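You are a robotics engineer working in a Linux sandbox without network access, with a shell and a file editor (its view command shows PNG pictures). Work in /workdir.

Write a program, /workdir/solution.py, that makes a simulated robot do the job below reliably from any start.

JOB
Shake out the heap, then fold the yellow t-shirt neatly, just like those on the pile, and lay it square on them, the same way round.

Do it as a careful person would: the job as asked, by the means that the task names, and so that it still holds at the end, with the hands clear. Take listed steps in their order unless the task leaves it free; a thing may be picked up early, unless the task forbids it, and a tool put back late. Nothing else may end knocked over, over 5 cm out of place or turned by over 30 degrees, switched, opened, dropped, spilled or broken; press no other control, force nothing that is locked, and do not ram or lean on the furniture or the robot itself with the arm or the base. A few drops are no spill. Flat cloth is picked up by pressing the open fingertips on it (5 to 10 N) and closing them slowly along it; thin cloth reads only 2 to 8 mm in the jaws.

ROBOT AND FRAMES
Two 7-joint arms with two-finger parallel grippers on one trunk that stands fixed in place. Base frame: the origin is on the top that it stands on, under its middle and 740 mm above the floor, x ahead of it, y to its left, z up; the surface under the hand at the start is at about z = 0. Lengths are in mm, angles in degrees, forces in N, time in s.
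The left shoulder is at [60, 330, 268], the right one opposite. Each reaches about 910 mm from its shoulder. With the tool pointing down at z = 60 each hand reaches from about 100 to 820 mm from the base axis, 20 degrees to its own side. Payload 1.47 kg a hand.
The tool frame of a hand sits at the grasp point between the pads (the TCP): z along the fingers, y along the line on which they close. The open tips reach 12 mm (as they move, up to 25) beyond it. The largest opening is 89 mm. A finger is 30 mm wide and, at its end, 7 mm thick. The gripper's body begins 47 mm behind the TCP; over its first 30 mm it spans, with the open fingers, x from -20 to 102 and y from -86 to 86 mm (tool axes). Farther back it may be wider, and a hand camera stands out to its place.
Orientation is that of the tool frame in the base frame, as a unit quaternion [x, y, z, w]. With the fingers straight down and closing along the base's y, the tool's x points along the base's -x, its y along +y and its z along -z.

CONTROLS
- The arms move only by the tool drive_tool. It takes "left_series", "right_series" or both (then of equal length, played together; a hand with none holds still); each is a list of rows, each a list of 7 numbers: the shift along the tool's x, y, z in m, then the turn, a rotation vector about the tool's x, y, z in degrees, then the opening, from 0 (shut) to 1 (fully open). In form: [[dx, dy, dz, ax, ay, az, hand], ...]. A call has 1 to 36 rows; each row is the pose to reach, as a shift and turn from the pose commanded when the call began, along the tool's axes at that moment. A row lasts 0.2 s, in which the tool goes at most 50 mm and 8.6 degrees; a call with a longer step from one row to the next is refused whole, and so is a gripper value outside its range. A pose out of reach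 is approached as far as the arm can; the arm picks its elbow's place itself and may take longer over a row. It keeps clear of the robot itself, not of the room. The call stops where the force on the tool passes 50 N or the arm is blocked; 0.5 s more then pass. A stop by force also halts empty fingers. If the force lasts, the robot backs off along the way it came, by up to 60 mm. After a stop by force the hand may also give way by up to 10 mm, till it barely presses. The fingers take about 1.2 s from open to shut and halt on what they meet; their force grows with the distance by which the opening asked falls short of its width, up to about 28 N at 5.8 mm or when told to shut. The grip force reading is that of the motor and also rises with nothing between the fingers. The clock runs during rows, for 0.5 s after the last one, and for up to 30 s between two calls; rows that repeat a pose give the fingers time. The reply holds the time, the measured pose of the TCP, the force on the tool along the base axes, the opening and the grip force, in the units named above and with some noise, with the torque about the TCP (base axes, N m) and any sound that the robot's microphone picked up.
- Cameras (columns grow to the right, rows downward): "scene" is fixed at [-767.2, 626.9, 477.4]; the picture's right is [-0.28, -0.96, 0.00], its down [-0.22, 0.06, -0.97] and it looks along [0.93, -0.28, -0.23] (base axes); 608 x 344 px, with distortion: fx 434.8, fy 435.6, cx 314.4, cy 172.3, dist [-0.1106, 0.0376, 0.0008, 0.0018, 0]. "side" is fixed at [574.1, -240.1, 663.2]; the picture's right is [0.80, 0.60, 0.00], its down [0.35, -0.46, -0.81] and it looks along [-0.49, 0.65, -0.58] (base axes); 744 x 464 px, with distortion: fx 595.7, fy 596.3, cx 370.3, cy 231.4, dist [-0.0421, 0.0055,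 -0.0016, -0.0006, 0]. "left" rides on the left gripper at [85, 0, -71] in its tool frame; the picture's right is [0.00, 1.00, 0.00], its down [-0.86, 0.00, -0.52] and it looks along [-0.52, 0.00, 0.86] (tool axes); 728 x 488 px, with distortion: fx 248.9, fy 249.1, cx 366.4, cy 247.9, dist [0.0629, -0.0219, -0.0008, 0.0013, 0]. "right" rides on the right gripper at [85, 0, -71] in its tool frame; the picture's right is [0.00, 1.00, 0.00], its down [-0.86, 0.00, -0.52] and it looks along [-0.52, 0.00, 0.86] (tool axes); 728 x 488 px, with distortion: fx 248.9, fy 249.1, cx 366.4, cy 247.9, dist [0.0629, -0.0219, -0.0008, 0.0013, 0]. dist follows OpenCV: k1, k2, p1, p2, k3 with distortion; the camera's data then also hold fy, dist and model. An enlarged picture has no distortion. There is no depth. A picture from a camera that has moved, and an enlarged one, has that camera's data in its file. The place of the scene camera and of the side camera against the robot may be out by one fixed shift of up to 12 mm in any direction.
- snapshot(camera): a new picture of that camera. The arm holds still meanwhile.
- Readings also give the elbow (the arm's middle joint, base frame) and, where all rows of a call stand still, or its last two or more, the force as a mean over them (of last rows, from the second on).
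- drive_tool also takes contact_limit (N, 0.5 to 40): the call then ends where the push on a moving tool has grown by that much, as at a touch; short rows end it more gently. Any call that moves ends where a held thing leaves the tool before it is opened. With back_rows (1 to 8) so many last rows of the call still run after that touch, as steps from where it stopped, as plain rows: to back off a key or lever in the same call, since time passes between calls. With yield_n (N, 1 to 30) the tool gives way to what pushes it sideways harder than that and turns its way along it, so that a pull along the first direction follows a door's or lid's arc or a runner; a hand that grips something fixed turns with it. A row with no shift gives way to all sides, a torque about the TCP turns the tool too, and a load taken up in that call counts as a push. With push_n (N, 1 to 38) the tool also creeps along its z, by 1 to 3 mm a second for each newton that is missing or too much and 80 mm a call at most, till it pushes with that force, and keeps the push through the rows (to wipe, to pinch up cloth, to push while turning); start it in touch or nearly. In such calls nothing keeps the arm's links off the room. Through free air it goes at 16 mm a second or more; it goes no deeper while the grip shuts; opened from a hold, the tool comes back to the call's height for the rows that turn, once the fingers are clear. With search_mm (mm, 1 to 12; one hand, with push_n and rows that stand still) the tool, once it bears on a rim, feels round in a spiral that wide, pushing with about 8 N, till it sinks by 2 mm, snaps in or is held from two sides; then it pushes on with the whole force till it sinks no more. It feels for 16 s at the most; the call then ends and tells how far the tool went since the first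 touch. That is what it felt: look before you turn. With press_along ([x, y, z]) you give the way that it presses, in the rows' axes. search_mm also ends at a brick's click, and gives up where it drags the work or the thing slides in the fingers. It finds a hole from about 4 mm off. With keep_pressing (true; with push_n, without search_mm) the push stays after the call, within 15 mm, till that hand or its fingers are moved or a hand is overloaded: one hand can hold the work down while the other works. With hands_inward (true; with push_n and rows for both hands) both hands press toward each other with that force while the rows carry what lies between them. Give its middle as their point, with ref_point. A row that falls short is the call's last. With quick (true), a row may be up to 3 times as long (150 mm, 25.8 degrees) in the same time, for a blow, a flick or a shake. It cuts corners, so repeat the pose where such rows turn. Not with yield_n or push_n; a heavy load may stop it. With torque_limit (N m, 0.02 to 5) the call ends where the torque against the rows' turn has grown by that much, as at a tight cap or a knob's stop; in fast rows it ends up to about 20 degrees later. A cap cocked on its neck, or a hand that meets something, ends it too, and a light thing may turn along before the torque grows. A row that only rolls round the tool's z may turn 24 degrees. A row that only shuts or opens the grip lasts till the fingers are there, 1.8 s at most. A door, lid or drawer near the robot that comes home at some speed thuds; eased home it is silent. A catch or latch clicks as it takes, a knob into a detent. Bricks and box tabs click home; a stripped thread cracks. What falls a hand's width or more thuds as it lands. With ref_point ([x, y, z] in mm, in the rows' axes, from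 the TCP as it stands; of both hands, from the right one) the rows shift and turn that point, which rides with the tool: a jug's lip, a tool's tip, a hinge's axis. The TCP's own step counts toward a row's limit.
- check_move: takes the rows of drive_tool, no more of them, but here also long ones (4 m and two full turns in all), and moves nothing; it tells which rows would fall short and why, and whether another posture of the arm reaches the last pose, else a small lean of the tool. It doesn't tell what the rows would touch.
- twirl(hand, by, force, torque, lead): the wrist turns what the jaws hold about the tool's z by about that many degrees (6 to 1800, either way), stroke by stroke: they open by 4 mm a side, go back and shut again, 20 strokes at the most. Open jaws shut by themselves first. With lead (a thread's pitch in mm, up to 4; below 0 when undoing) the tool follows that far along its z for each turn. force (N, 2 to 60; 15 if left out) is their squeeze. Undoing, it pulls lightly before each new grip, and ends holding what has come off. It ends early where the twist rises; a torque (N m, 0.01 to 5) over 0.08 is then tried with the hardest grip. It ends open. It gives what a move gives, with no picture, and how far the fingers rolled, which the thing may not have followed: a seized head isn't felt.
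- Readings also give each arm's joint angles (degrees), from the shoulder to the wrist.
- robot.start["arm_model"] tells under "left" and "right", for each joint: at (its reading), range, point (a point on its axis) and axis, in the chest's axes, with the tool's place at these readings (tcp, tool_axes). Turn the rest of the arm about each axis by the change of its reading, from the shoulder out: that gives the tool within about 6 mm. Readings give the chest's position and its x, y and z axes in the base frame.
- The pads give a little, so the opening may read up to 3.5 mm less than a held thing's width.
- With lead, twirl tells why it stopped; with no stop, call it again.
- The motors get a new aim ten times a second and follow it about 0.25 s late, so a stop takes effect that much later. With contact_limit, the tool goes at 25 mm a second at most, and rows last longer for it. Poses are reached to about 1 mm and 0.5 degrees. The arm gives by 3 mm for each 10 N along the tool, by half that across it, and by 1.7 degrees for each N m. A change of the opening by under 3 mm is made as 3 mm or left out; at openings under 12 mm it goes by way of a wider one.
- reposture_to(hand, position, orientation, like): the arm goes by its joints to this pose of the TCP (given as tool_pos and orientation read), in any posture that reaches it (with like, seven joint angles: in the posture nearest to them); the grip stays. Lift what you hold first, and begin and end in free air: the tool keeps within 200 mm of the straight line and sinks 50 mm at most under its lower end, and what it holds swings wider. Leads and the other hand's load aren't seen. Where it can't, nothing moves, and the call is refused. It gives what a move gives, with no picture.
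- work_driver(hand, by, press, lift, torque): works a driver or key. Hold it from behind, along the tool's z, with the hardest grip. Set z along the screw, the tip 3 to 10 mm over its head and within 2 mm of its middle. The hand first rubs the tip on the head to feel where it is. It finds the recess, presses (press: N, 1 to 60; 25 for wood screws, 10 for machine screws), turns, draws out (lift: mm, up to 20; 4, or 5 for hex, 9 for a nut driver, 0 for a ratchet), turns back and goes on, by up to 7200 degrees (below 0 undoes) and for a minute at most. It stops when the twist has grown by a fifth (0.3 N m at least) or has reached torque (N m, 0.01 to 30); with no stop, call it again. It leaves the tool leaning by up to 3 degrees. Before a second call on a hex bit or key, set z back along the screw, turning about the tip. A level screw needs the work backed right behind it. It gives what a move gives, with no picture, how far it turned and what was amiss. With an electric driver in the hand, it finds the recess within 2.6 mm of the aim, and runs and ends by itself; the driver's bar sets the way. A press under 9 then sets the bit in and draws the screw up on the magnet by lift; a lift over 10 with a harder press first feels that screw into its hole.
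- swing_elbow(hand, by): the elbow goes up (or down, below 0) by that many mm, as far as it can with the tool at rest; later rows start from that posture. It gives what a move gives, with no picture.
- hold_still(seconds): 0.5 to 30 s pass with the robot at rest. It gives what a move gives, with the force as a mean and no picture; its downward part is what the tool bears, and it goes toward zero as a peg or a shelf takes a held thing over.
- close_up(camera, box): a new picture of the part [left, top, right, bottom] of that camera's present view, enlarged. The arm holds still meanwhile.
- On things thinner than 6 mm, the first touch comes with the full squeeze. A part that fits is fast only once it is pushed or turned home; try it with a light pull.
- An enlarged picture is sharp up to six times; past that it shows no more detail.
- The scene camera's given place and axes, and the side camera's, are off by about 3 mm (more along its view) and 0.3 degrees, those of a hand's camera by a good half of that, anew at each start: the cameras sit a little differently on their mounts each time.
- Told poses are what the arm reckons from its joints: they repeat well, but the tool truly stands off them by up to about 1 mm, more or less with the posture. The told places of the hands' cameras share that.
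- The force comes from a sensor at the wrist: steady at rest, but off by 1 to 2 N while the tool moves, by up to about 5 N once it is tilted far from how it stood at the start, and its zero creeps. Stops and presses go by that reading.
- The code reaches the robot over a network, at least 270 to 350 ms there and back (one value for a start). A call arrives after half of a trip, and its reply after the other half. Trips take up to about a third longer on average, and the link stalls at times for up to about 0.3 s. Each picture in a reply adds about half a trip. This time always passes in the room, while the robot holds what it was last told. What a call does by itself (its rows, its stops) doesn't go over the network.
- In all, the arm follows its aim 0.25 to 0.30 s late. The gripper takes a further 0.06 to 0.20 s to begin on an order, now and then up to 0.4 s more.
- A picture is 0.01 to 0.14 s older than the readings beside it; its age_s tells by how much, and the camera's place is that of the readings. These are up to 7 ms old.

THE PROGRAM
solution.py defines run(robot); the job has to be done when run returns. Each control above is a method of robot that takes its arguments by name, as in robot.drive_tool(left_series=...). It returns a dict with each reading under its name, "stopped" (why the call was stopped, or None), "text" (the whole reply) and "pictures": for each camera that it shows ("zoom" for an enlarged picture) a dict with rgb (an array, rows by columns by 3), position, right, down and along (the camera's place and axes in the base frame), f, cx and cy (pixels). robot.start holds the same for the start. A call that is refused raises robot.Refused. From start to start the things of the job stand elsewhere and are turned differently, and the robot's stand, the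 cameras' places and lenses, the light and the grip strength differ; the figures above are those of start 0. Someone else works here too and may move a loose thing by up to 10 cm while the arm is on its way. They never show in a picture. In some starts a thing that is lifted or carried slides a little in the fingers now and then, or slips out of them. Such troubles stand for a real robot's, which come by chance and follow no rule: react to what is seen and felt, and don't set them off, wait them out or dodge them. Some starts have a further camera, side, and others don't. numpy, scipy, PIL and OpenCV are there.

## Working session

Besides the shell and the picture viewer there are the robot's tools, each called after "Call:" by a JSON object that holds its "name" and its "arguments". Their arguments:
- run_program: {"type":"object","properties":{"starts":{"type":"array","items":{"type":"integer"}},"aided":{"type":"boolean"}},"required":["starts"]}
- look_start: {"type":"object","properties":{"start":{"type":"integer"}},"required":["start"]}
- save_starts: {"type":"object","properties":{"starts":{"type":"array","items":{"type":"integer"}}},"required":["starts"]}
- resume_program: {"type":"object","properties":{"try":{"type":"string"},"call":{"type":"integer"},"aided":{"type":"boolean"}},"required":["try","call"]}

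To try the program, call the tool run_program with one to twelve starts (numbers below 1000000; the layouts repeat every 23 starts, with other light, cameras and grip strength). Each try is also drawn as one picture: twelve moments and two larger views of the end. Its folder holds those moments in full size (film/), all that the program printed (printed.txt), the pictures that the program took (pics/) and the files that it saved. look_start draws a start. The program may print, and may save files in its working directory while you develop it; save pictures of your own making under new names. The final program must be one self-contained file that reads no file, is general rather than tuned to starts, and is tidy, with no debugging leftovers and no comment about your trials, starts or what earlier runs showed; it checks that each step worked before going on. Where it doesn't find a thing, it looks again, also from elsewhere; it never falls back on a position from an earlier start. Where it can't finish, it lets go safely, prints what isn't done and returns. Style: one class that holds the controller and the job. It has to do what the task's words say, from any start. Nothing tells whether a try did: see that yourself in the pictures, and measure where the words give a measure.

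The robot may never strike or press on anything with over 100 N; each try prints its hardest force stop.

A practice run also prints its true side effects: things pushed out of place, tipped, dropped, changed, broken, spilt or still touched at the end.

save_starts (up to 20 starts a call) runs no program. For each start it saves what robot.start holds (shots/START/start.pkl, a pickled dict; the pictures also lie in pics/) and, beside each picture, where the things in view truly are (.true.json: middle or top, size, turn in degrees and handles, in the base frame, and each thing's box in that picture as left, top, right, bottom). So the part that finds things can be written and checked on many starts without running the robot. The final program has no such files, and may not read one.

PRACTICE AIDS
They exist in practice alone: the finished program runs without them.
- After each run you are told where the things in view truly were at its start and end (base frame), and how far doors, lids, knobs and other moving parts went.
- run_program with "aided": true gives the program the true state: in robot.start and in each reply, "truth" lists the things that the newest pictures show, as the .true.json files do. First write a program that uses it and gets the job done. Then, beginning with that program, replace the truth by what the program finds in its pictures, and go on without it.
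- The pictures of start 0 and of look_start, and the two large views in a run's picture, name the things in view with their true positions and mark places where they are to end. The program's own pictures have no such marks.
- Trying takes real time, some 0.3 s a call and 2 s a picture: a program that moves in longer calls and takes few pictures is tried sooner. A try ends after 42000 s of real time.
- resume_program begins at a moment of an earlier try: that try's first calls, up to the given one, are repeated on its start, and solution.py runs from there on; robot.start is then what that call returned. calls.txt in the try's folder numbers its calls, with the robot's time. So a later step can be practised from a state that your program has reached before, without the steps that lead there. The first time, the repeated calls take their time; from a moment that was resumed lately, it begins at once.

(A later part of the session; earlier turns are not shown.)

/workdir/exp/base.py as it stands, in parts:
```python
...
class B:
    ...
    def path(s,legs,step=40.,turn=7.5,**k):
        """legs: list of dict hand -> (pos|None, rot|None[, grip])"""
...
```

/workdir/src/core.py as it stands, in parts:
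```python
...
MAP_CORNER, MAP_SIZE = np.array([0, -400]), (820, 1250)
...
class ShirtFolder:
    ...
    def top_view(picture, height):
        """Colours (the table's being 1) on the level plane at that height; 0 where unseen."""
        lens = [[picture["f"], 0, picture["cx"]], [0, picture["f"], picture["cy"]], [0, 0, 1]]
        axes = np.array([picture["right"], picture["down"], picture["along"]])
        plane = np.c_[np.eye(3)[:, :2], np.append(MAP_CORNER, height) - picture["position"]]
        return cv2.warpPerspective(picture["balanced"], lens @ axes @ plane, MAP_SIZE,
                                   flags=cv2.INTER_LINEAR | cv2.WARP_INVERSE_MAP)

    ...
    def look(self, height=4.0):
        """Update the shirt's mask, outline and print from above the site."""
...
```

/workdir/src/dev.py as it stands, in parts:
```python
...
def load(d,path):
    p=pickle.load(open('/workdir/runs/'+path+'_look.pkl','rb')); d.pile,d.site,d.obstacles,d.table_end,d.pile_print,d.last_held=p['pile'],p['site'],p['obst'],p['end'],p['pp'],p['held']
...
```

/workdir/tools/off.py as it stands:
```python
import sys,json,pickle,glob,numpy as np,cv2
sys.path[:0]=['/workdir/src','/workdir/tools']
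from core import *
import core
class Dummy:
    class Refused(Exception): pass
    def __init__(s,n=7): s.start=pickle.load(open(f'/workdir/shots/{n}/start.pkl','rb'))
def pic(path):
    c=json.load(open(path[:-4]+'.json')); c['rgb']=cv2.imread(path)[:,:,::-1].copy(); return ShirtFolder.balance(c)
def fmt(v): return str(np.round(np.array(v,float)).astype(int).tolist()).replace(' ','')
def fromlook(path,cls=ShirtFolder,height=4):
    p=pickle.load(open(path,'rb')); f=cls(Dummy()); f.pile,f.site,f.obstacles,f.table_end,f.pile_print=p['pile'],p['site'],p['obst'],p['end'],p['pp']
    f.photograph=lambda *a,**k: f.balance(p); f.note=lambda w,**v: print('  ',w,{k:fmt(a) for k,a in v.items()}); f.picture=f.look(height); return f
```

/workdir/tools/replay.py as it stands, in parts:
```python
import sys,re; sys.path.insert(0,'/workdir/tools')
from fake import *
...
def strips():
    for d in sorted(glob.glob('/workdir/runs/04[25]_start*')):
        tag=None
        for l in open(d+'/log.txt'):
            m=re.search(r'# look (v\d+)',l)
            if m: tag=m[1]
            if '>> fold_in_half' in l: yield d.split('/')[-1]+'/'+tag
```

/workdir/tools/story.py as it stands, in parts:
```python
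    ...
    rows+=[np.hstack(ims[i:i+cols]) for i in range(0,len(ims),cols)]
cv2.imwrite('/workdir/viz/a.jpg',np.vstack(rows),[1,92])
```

```bash
cd /workdir; for d in runs/04[25]_start*; do grep -h '# strip\|# package\|# placed\|# hem u' $d/log.txt | sed "s/^\[[^]]*\] # /$(basename $d | sed 's/_start/./') /" ; done | cut -c1-200; cat > /tmp/p.py <<'E'
import sys; sys.path.insert(0,"/workdir/tools")
from replay import *
rows=[]
for s in strips():
    d,v=s.split('/'); k=int(v[1:]); col=[]
    for j in (k-2,k,k+1):
        g=glob.glob(f'/workdir/runs/{d}/v{j:02d}_look.jpg')
        im=cv2.imread(g[0])[40:600,130:620] if g else np.zeros((560,490,3),np.uint8)
        im=cv2.resize(im,(238,272),interpolation=cv2.INTER_AREA); cv2.putText(im,d[:3]+'.'+d[9:],(2,14),0,0.45,(0,0,200),1); col.append(im)
    rows.append(np.vstack(col))
cv2.imwrite('/workdir/viz/a.jpg',np.vstack([np.hstack(rows[:8]),np.hstack(rows[8:16])]),[1,92])
E
python3 /tmp/p.py
```

```text
042.0 strip low=-11.1 high=420.5 left=[84,92,100,102,105,107,106,103,97,91,90,90] right=[-101,-103,-105,-107,-108,-109,-108,-106,-102,-99,-94,-89]
042.0 hem u=278.6
042.0 package frame=[339,313,24] size=[219,273] mark=[-19,-15,-3] fill=79.9 model=[-23,2]
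042.2 strip low=1.3 high=440.8 left=[105,102,99,96,97,98,97,95,91,88,86,82] right=[-108,-108,-106,-104,-102,-102,-104,-104,-104,-103,-101,-100]
042.2 hem u=290.5
042.3 strip low=-2.2 high=439.0 left=[92,93,94,94,97,97,98,97,94,90,89,88] right=[-100,-107,-109,-108,-109,-111,-112,-112,-111,-111,-109,-104]
042.3 hem u=279.8
042.3 package frame=[396,83,19] size=[210,256] mark=[-23,-17,-16] fill=83.3 model=[-23,1]
042.4 strip low=4.4 high=434.1 left=[68,91,84,85,92,95,96,95,94,93,91,89] right=[-93,-89,-87,-86,-87,-88,-89,-89,-87,-86,-82,-78]
042.4 hem u=289.2
042.4 package frame=[428,324,14] size=[218,234] mark=[-17,-20,-1] fill=82.7 model=[-23,2]
042.7 strip low=-3.9 high=437.9 left=[85,92,91,92,94,96,97,98,95,91,90,88] right=[-102,-103,-100,-100,-101,-103,-105,-105,-105,-104,-103,-80]
042.7 hem u=278.3
042.7 package frame=[404,197,23] size=[218,233] mark=[-16,-13,-3] fill=83.7 model=[-23,1]
042.9 strip low=3.2 high=428.9 left=[103,101,96,91,92,94,94,94,93,91,93,94] right=[-105,-98,-94,-94,-95,-95,-94,-93,-103,-109,-106,-97]
042.9 hem u=271.8
042.9 package frame=[404,80,13] size=[208,220] mark=[-24,2,-1] fill=88.9 model=[-23,2]
045.1 strip low=-4.3 high=437.5 left=[88,93,93,92,94,96,96,96,94,92,90,93] right=[-85,-88,-89,-89,-91,-93,-94,-95,-95,-95,-93,-89]
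045.1 hem u=292.3
045.1 package frame=[430,311,11] size=[219,193] mark=[-15,6,-6] length=0.5 width=0.2 jut=0.3 fill=0.5 middle=0.3 turn=0.5
045.1 placed jut=[8,19,-3,2] shift=[4,2] turn=6.3
045.11 strip low=-6.0 high=420.5 left=[96,96,96,95,96,96,97,97,97,95,93,98] right=[-111,-108,-100,-96,-97,-95,-93,-92,-91,-90,-86,-81]
045.11 hem u=188.8
045.13 strip low=0.9 high=437.2 left=[81,88,88,89,93,96,98,98,97,94,93,92] right=[-91,-92,-93,-93,-94,-95,-95,-95,-94,-93,-92,-93]
045.13 hem u=284.3
045.13 package frame=[433,190,23] size=[193,188] mark=[8,-3,-3] length=1.9 width=0.1 jut=0.3 fill=0.3 middle=0.2 turn=0.3
045.13 placed jut=[29,25,-10,18] shift=[5,0] turn=10.9
045.16 strip low=-3.3 high=430.9 left=[90,91,92,95,99,101,103,103,104,104,102,101] right=[-87,-91,-93,-93,-97,-100,-101,-101,-103,-101,-97,-94]
045.16 hem u=281.9
045.16 strip low=-3.5 high=432.6 left=[87,89,88,88,90,91,92,92,91,89,88,86] right=[-112,-108,-98,-87,-88,-91,-93,-94,-93,-86,-78,-67]
045.16 hem u=270.2
045.16 package frame=[401,134,15] size=[208,190] mark=[-25,20,-2] length=1.1 width=0.0 jut=0.7 fill=0.4 middle=1.1 turn=0.2
045.16 placed jut=[0,13,-6,18] shift=[3,-1] turn=-0.6
045.17 strip low=-5.9 high=409.2 left=[96,101,102,102,104,102,101,99,94,91,89,92] right=[-98,-97,-98,-95,-101,-102,-105,-105,-103,-103,-100,-97]
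045.20 strip low=-4.4 high=426.6 left=[99,97,94,94,95,97,98,100,101,100,100,98] right=[-94,-96,-106,-99,-97,-101,-105,-108,-112,-110,-97,-90]
045.20 hem u=238.9
045.20 package frame=[410,101,18] size=[213,207] mark=[-26,12,-4] length=0.9 width=0.8 jut=0.1 fill=0.4 middle=0.7 turn=0.4
045.20 placed jut=[3,17,-6,11] shift=[-1,3] turn=4.1
045.21 strip low=0.6 high=436.7 left=[90,93,92,92,93,95,97,99,102,103,103,104] right=[-83,-83,-83,-83,-87,-88,-88,-87,-86,-84,-79,-70]
045.21 hem u=218.7
045.21 package frame=[393,103,17] size=[227,186] mark=[-48,0,-4] length=0.2 width=0.2 jut=0.1 fill=0.2 middle=0.0 turn=0.3
045.21 placed jut=[-2,2,1,6] shift=[2,0] turn=2.3
045.22 strip low=0.7 high=433.4 left=[83,92,86,88,92,95,96,96,94,91,95,94] right=[-116,-101,-111,-91,-93,-95,-97,-97,-97,-97,-95,-92]
045.22 hem u=287.5
045.22 package frame=[438,302,11] size=[227,213] mark=[-17,5,5] length=0.2 width=1.0 jut=0.8 fill=0.6 middle=0.3 turn=0.5
045.22 placed jut=[12,36,-12,24] shift=[0,-3] turn=1.5
045.8 strip low=0.6 high=437.8 left=[90,94,96,96,96,97,98,97,95,92,97,95] right=[-79,-82,-84,-84,-86,-87,-90,-93,-92,-90,-89,-81]
```

View /workdir/viz/a.jpg

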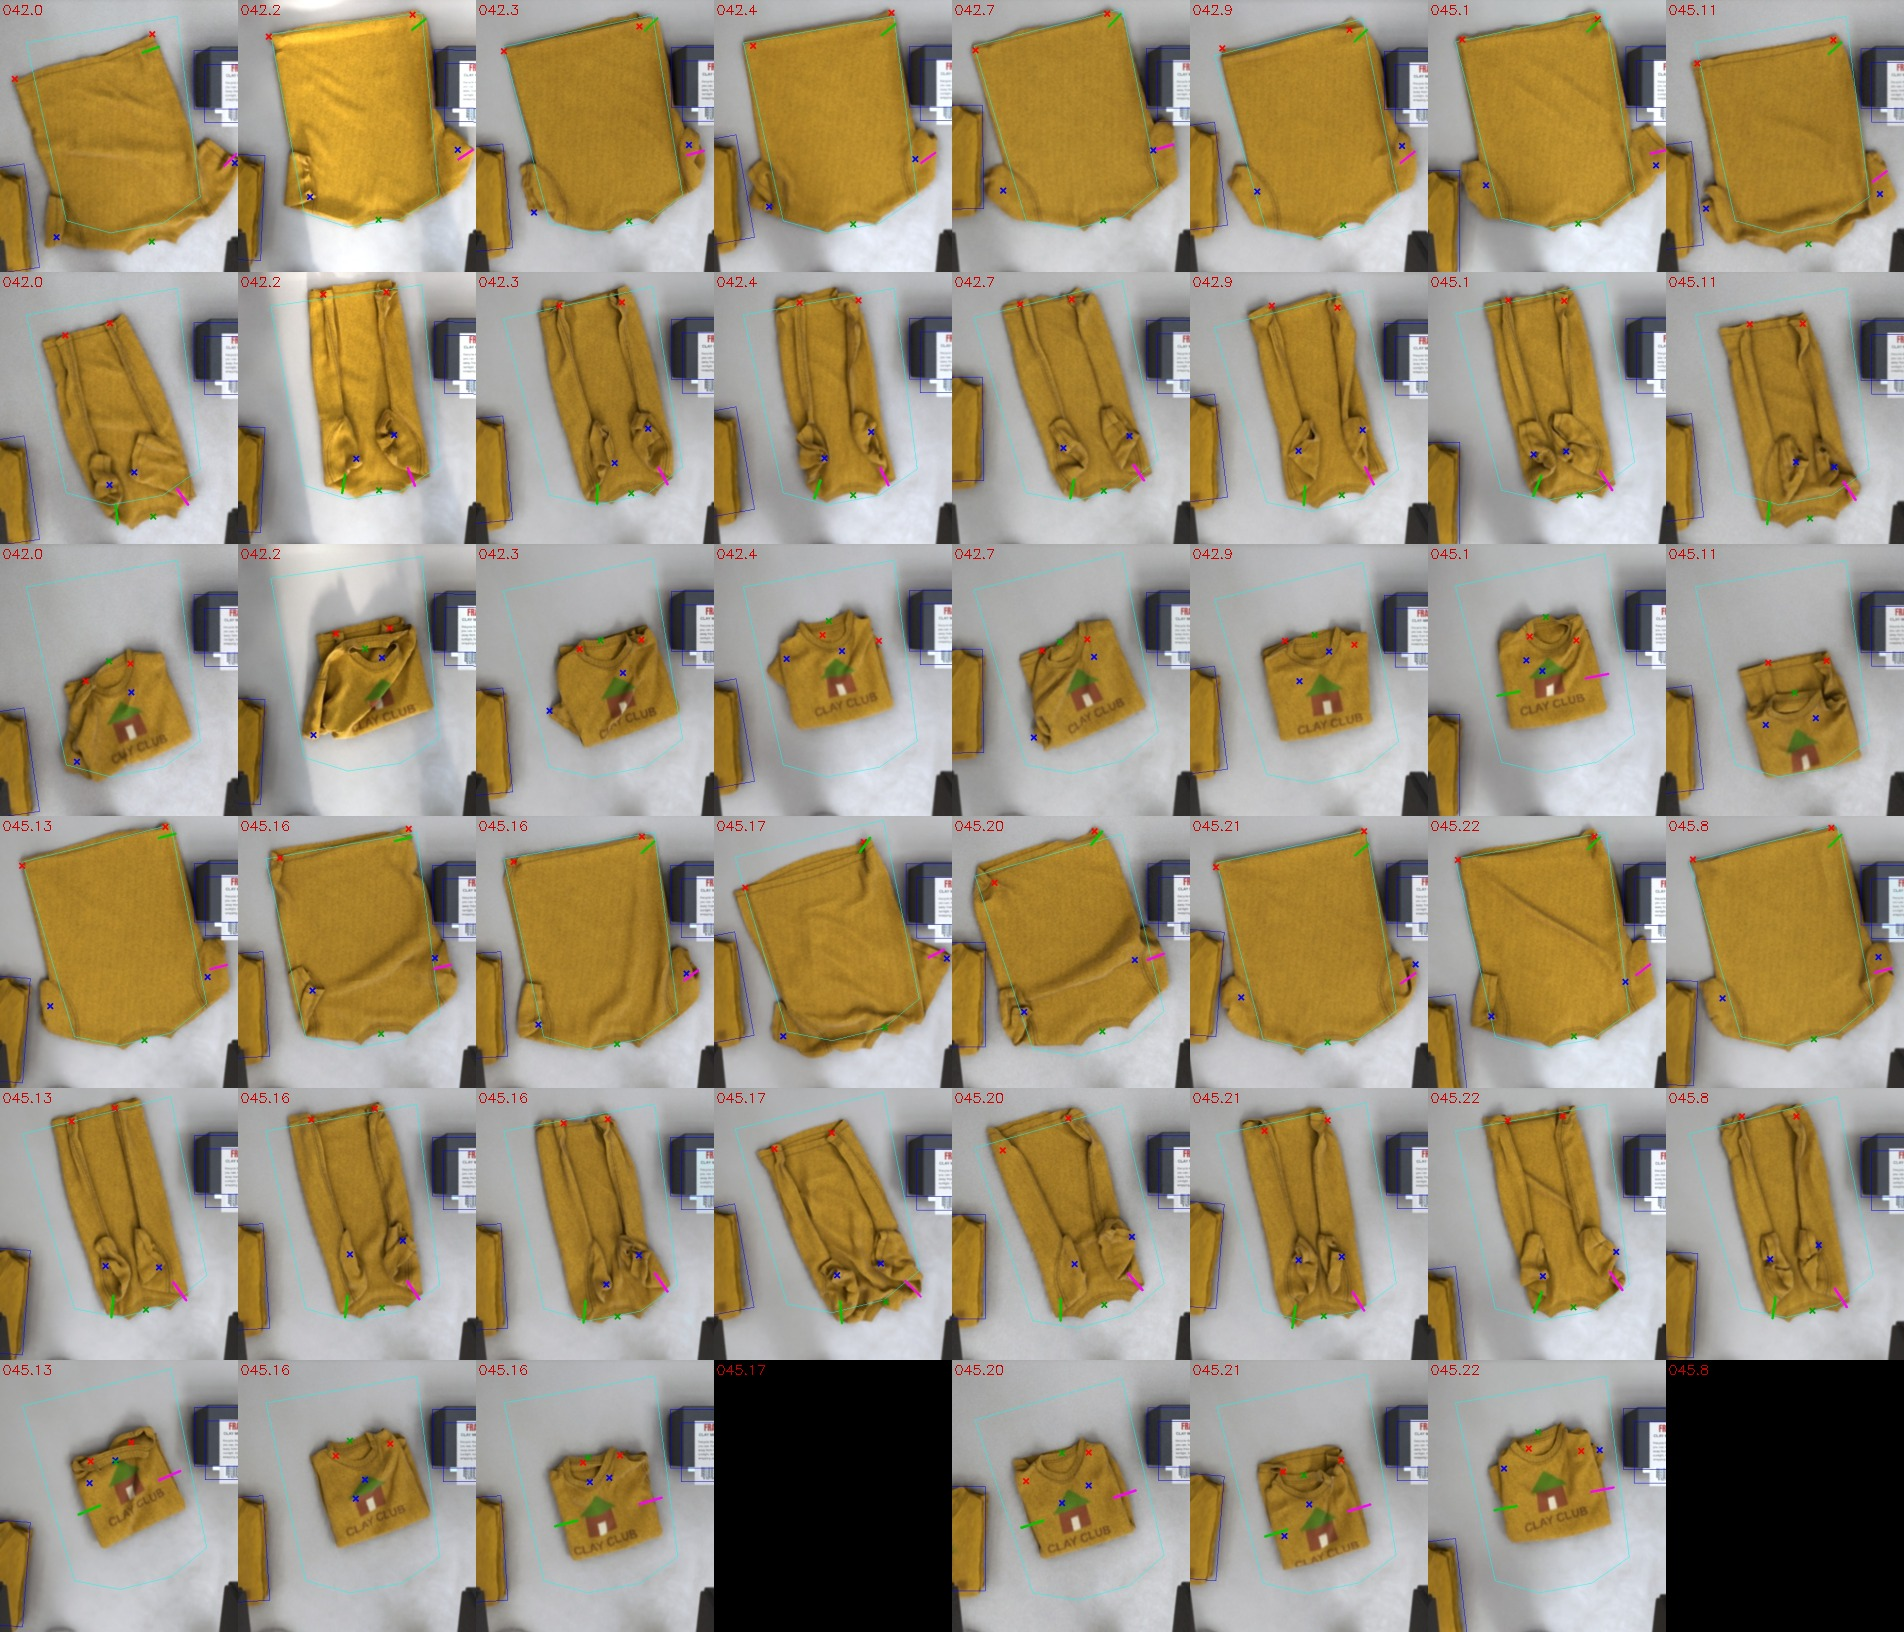

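```bash
cd /workdir; cat > /tmp/p.py <<'E'
import sys; sys.path.insert(0,"/workdir/tools")
from off import *
import re
f=ShirtFolder(Dummy()); ims=[]
for d in ['044_start6','045_start1','045_start16','045_start20','045_start21']:
    Z=sorted(glob.glob(f'/workdir/runs/{d}/pics/*zoom*.png')); P=[pic(z) for z in Z[-6:]]; P=[p for p in P if p['position'][0]>0][-1]
    q=pickle.load(open(sorted(glob.glob(f'/workdir/runs/{d}/v*look.pkl'))[-1],'rb')); c=q['pile'][0]
    v=np.clip(f.top_view(P,55)*190,0,255).astype(np.uint8)[:,:,::-1]; x,y=np.round(c[:2]-MAP_CORNER).astype(int)
    im=cv2.resize(np.ascontiguousarray(v[y-130:y+130,x-150:x+150].transpose(1,0,2)[::-1,::-1]),(380,438),interpolation=cv2.INTER_CUBIC)
    s=cv2.resize(cv2.imread(sorted(glob.glob(f'/workdir/runs/{d}/f*.jpg'))[-1]),(380,253)); ims.append(np.vstack([im,s]))
cv2.imwrite('/workdir/viz/a.jpg',np.hstack(ims),[1,92])
E
python3 /tmp/p.py; ls runs/045_start1 runs/045_start1/film
```

```text
runs/045_start1:
calls.txt
f01.jpg
f02.jpg
film
film.png
log.txt
pics
printed.txt
solution.py
v01_pile.jpg
v02_look.jpg
v02_look.pkl
v03_look.jpg
v03_look.pkl
v04_look.jpg
v04_look.pkl
v05_look.jpg
v05_look.pkl
v06_look.jpg
v06_look.pkl
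v07_look.jpg
v07_look.pkl
v08_look.jpg
v08_look.pkl
v09_look.jpg
v09_look.pkl
v10_end.jpg

runs/045_start1/film:
00_0s.png
01_16s.png
02_43s.png
03_60s.png
04_90s.png
05_110s.png
06_146s.png
07_174s.png
08_217s.png
09_262s.png
10_325s.png
11_374s.png
```

View /workdir/viz/a.jpg

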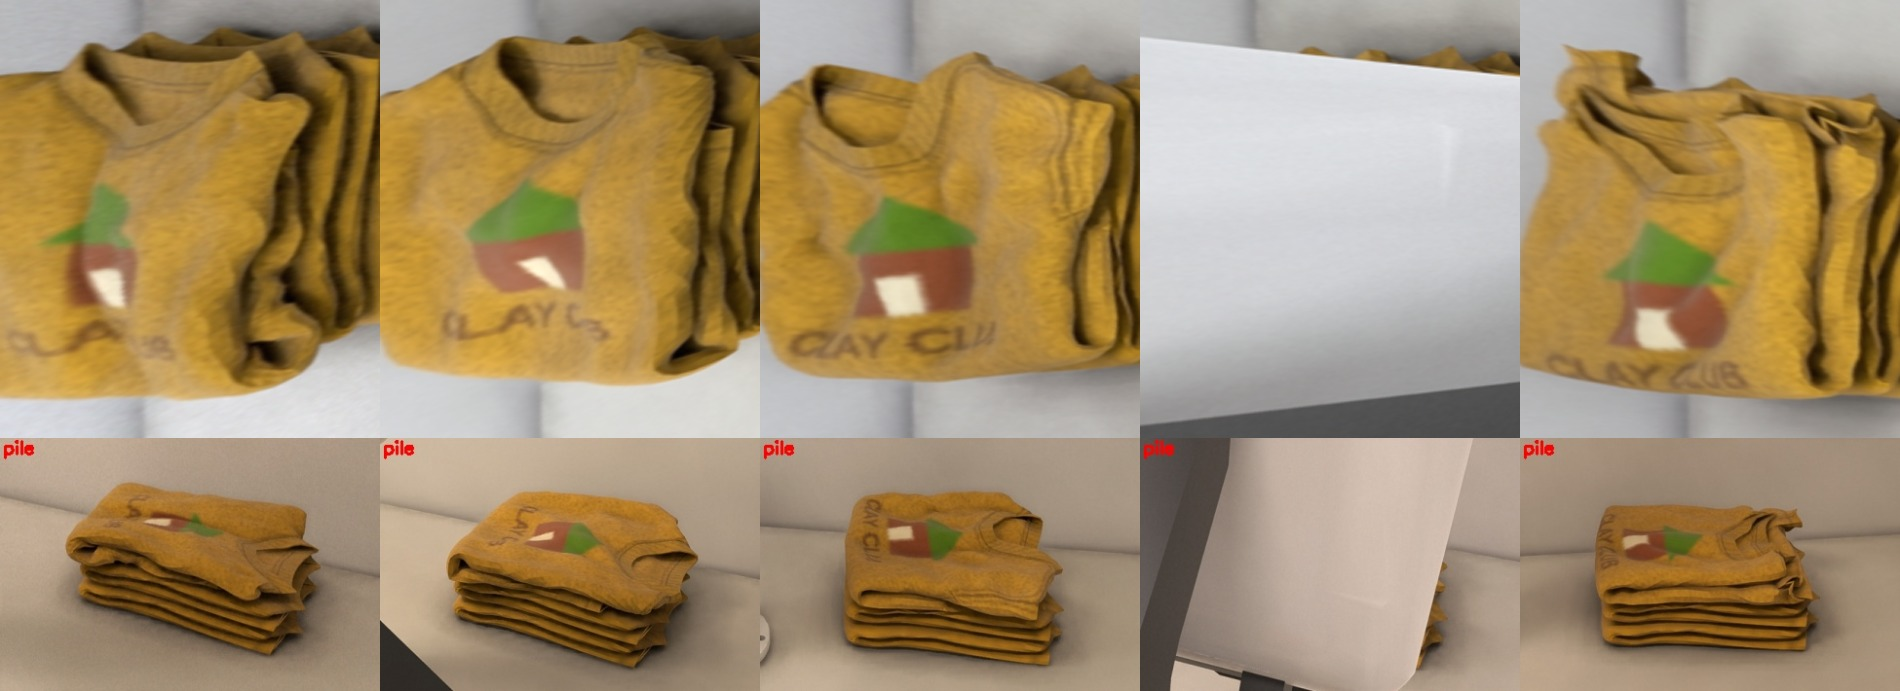

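```bash
cd /workdir; cat > /tmp/p.py <<'E'
import cv2,numpy as np
cols=[]
for d,k in (('045_start22',11),('045_start16',20),('045_start11',20),('045_start13',20),('045_start1',6)):
    cols.append(np.vstack([cv2.resize(cv2.imread(f'/workdir/runs/{d}/v{j:02d}_look.jpg')[300:600,330:640],(384,372),interpolation=cv2.INTER_CUBIC) for j in (k,k+1)]))
cv2.imwrite('/workdir/viz/a.jpg',cv2.convertScaleAbs(np.hstack(cols),alpha=1.2),[1,92])
E
python3 /tmp/p.py; for s in 22 16 11; do grep -A9 '>> fold_side' runs/045_start$s/log.txt | tail -21 | head -10 | cut -c1-110; done
```

```text
[149 365s r3478] # >> fold_side 
[149 365s r3478] # pinch g={l:([634,212,0] [0,0] 42.6) r:([373,110,0] [0,0] 37.6)}
[150 368s r3480]   l[524,211,190]t0 F0 w88.7 r[351,-301,300]t0 F0 w88.7 [11,3,3,116,0,61,57] [6,-37,0,134,0,83
[151 370s r3483]   l[524,212,190]t0 F1 w88.7 r[263,111,190]t0 F0 w88.7 [11,3,3,116,0,61,57] [56,4,10,115,-1,61
[152 372s r3485]   l[633,212,95]t5 F1 w36.0 r[373,110,96]t0 F0 w36.0 [10,25,2,104,-2,47,56] [50,20,6,110,-2,50
[153 374s r3491]   l[634,213,8]t7 F1 w36.0 r[372,110,9]t5 F0 w36.0 [15,34,-2,104,-8,37,63] [53,28,3,115,-9,34,
[154 376s r3529]   l[626,222,6]t7 F2 w4.1 r[365,123,7]t5 F5 w4.8 [15,33,-2,107,-8,36,62] [54,29,3,114,-9,35,27
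[155 380s r3636]   l[618,258,18]t45 F1 w4.1 r[343,219,14]t28 F2 w4.1 [-34,39,29,111,44,41,-3] [72,61,-2,57,-20
[156 382s r3671]   l[618,258,18]t45 F3 w22.1 r[344,219,13]t28 F1 w22.1 [-34,39,29,111,44,41,-3] [72,61,-2,56,-
[157 384s r3708]   l[613,279,62]t45 F1 w22.1 r[339,240,58]t9 F1 w22.1 [-36,32,29,112,43,47,-1] [61,50,6,66,-9,
[305 732s r7285] # >> fold_side 
[305 732s r7285] # pinch g={l:([625,45,0] [0,0] 42.2) r:([361,-43,0] [0,0] 37.2)}
[306 735s r7287]   l[526,45,190]t0 F1 w88.9 r[350,-300,300]t0 F0 w88.9 [31,15,0,100,0,65,73] [6,-37,0,134,0,83
[307 737s r7289]   l[526,46,190]t0 F1 w88.9 r[262,-43,190]t0 F0 w88.9 [31,15,0,100,0,65,73] [53,-22,2,141,1,61
[308 740s r7291]   l[624,45,95]t0 F1 w36.1 r[361,-45,94]t0 F0 w35.6 [28,38,-1,82,1,60,69] [47,-1,-4,138,0,43,6
[309 742s r7298]   l[625,46,7]t0 F1 w36.1 r[361,-42,7]t0 F2 w35.6 [28,45,-1,85,1,50,68] [47,12,-3,140,1,28,6] 
[310 743s r7324]   l[617,55,5]t0 F5 w3.3 r[354,-32,7]t0 F5 w4.4 [27,43,-1,89,1,48,68] [48,12,-2,140,1,28,8] dr
[311 747s r7381]   l[602,122,17]t45 F5 w3.3 r[330,77,16]t45 F4 w4.0 [-24,39,37,116,51,27,0] [71,52,-3,77,-21,9
[312 748s r7401]   l[602,122,16]t45 F4 w22.9 r[329,77,17]t45 F4 w22.0 [-24,40,37,116,51,27,0] [71,51,-3,78,-21
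[313 751s r7428]   l[598,144,60]t45 F3 w22.0 r[325,98,61]t45 F3 w22.0 [-28,32,37,118,50,33,3] [72,52,-3,69,-20
[315 777s r8037] # >> fold_side 
[315 777s r8037] # pinch g={l:([590,4,0] [0,0] 41.6) r:([326,-88,0] [0,0] 36.6)}
[316 780s r8039]   l[525,4,189]t0 F1 w88.7 r[350,-300,300]t0 F1 w88.7 [34,20,1,94,0,66,77] [6,-37,0,134,0,83,6
[317 782s r8040]   l[524,5,190]t0 F0 w88.7 r[261,-87,190]t0 F1 w88.7 [34,19,1,94,0,66,77] [49,-30,1,147,1,63,1
[318 784s r8042]   l[590,4,95]t0 F1 w36.0 r[327,-89,96]t0 F1 w36.0 [32,36,0,86,0,59,73] [45,-11,-3,149,-1,42,7
[319 785s r8048]   l[590,4,7]t0 F1 w36.0 r[326,-87,7]t0 F2 w36.0 [32,43,0,88,0,48,73] [44,4,-2,152,0,24,6] dri
[320 788s r8078]   l[584,12,5]t0 F5 w4.3 r[319,-76,6]t0 F5 w4.3 [32,41,0,92,0,46,73] [45,4,-1,152,1,24,7] driv
[321 791s r8124]   l[571,68,15]t45 F2 w4.3 r[296,28,15]t46 F1 w4.3 [-25,41,45,120,52,18,1] [67,42,4,95,-24,85,
[322 792s r8146]   l[571,68,15]t45 F2 w22.9 r[296,28,16]t46 F3 w22.3 [-25,41,45,120,52,18,1] [67,42,4,95,-24,8
[323 794s r8163]   l[566,90,59]t45 F0 w22.3 r[291,49,60]t45 F1 w22.3 [-29,32,46,124,52,25,4] [67,40,5,90,-23,9
```

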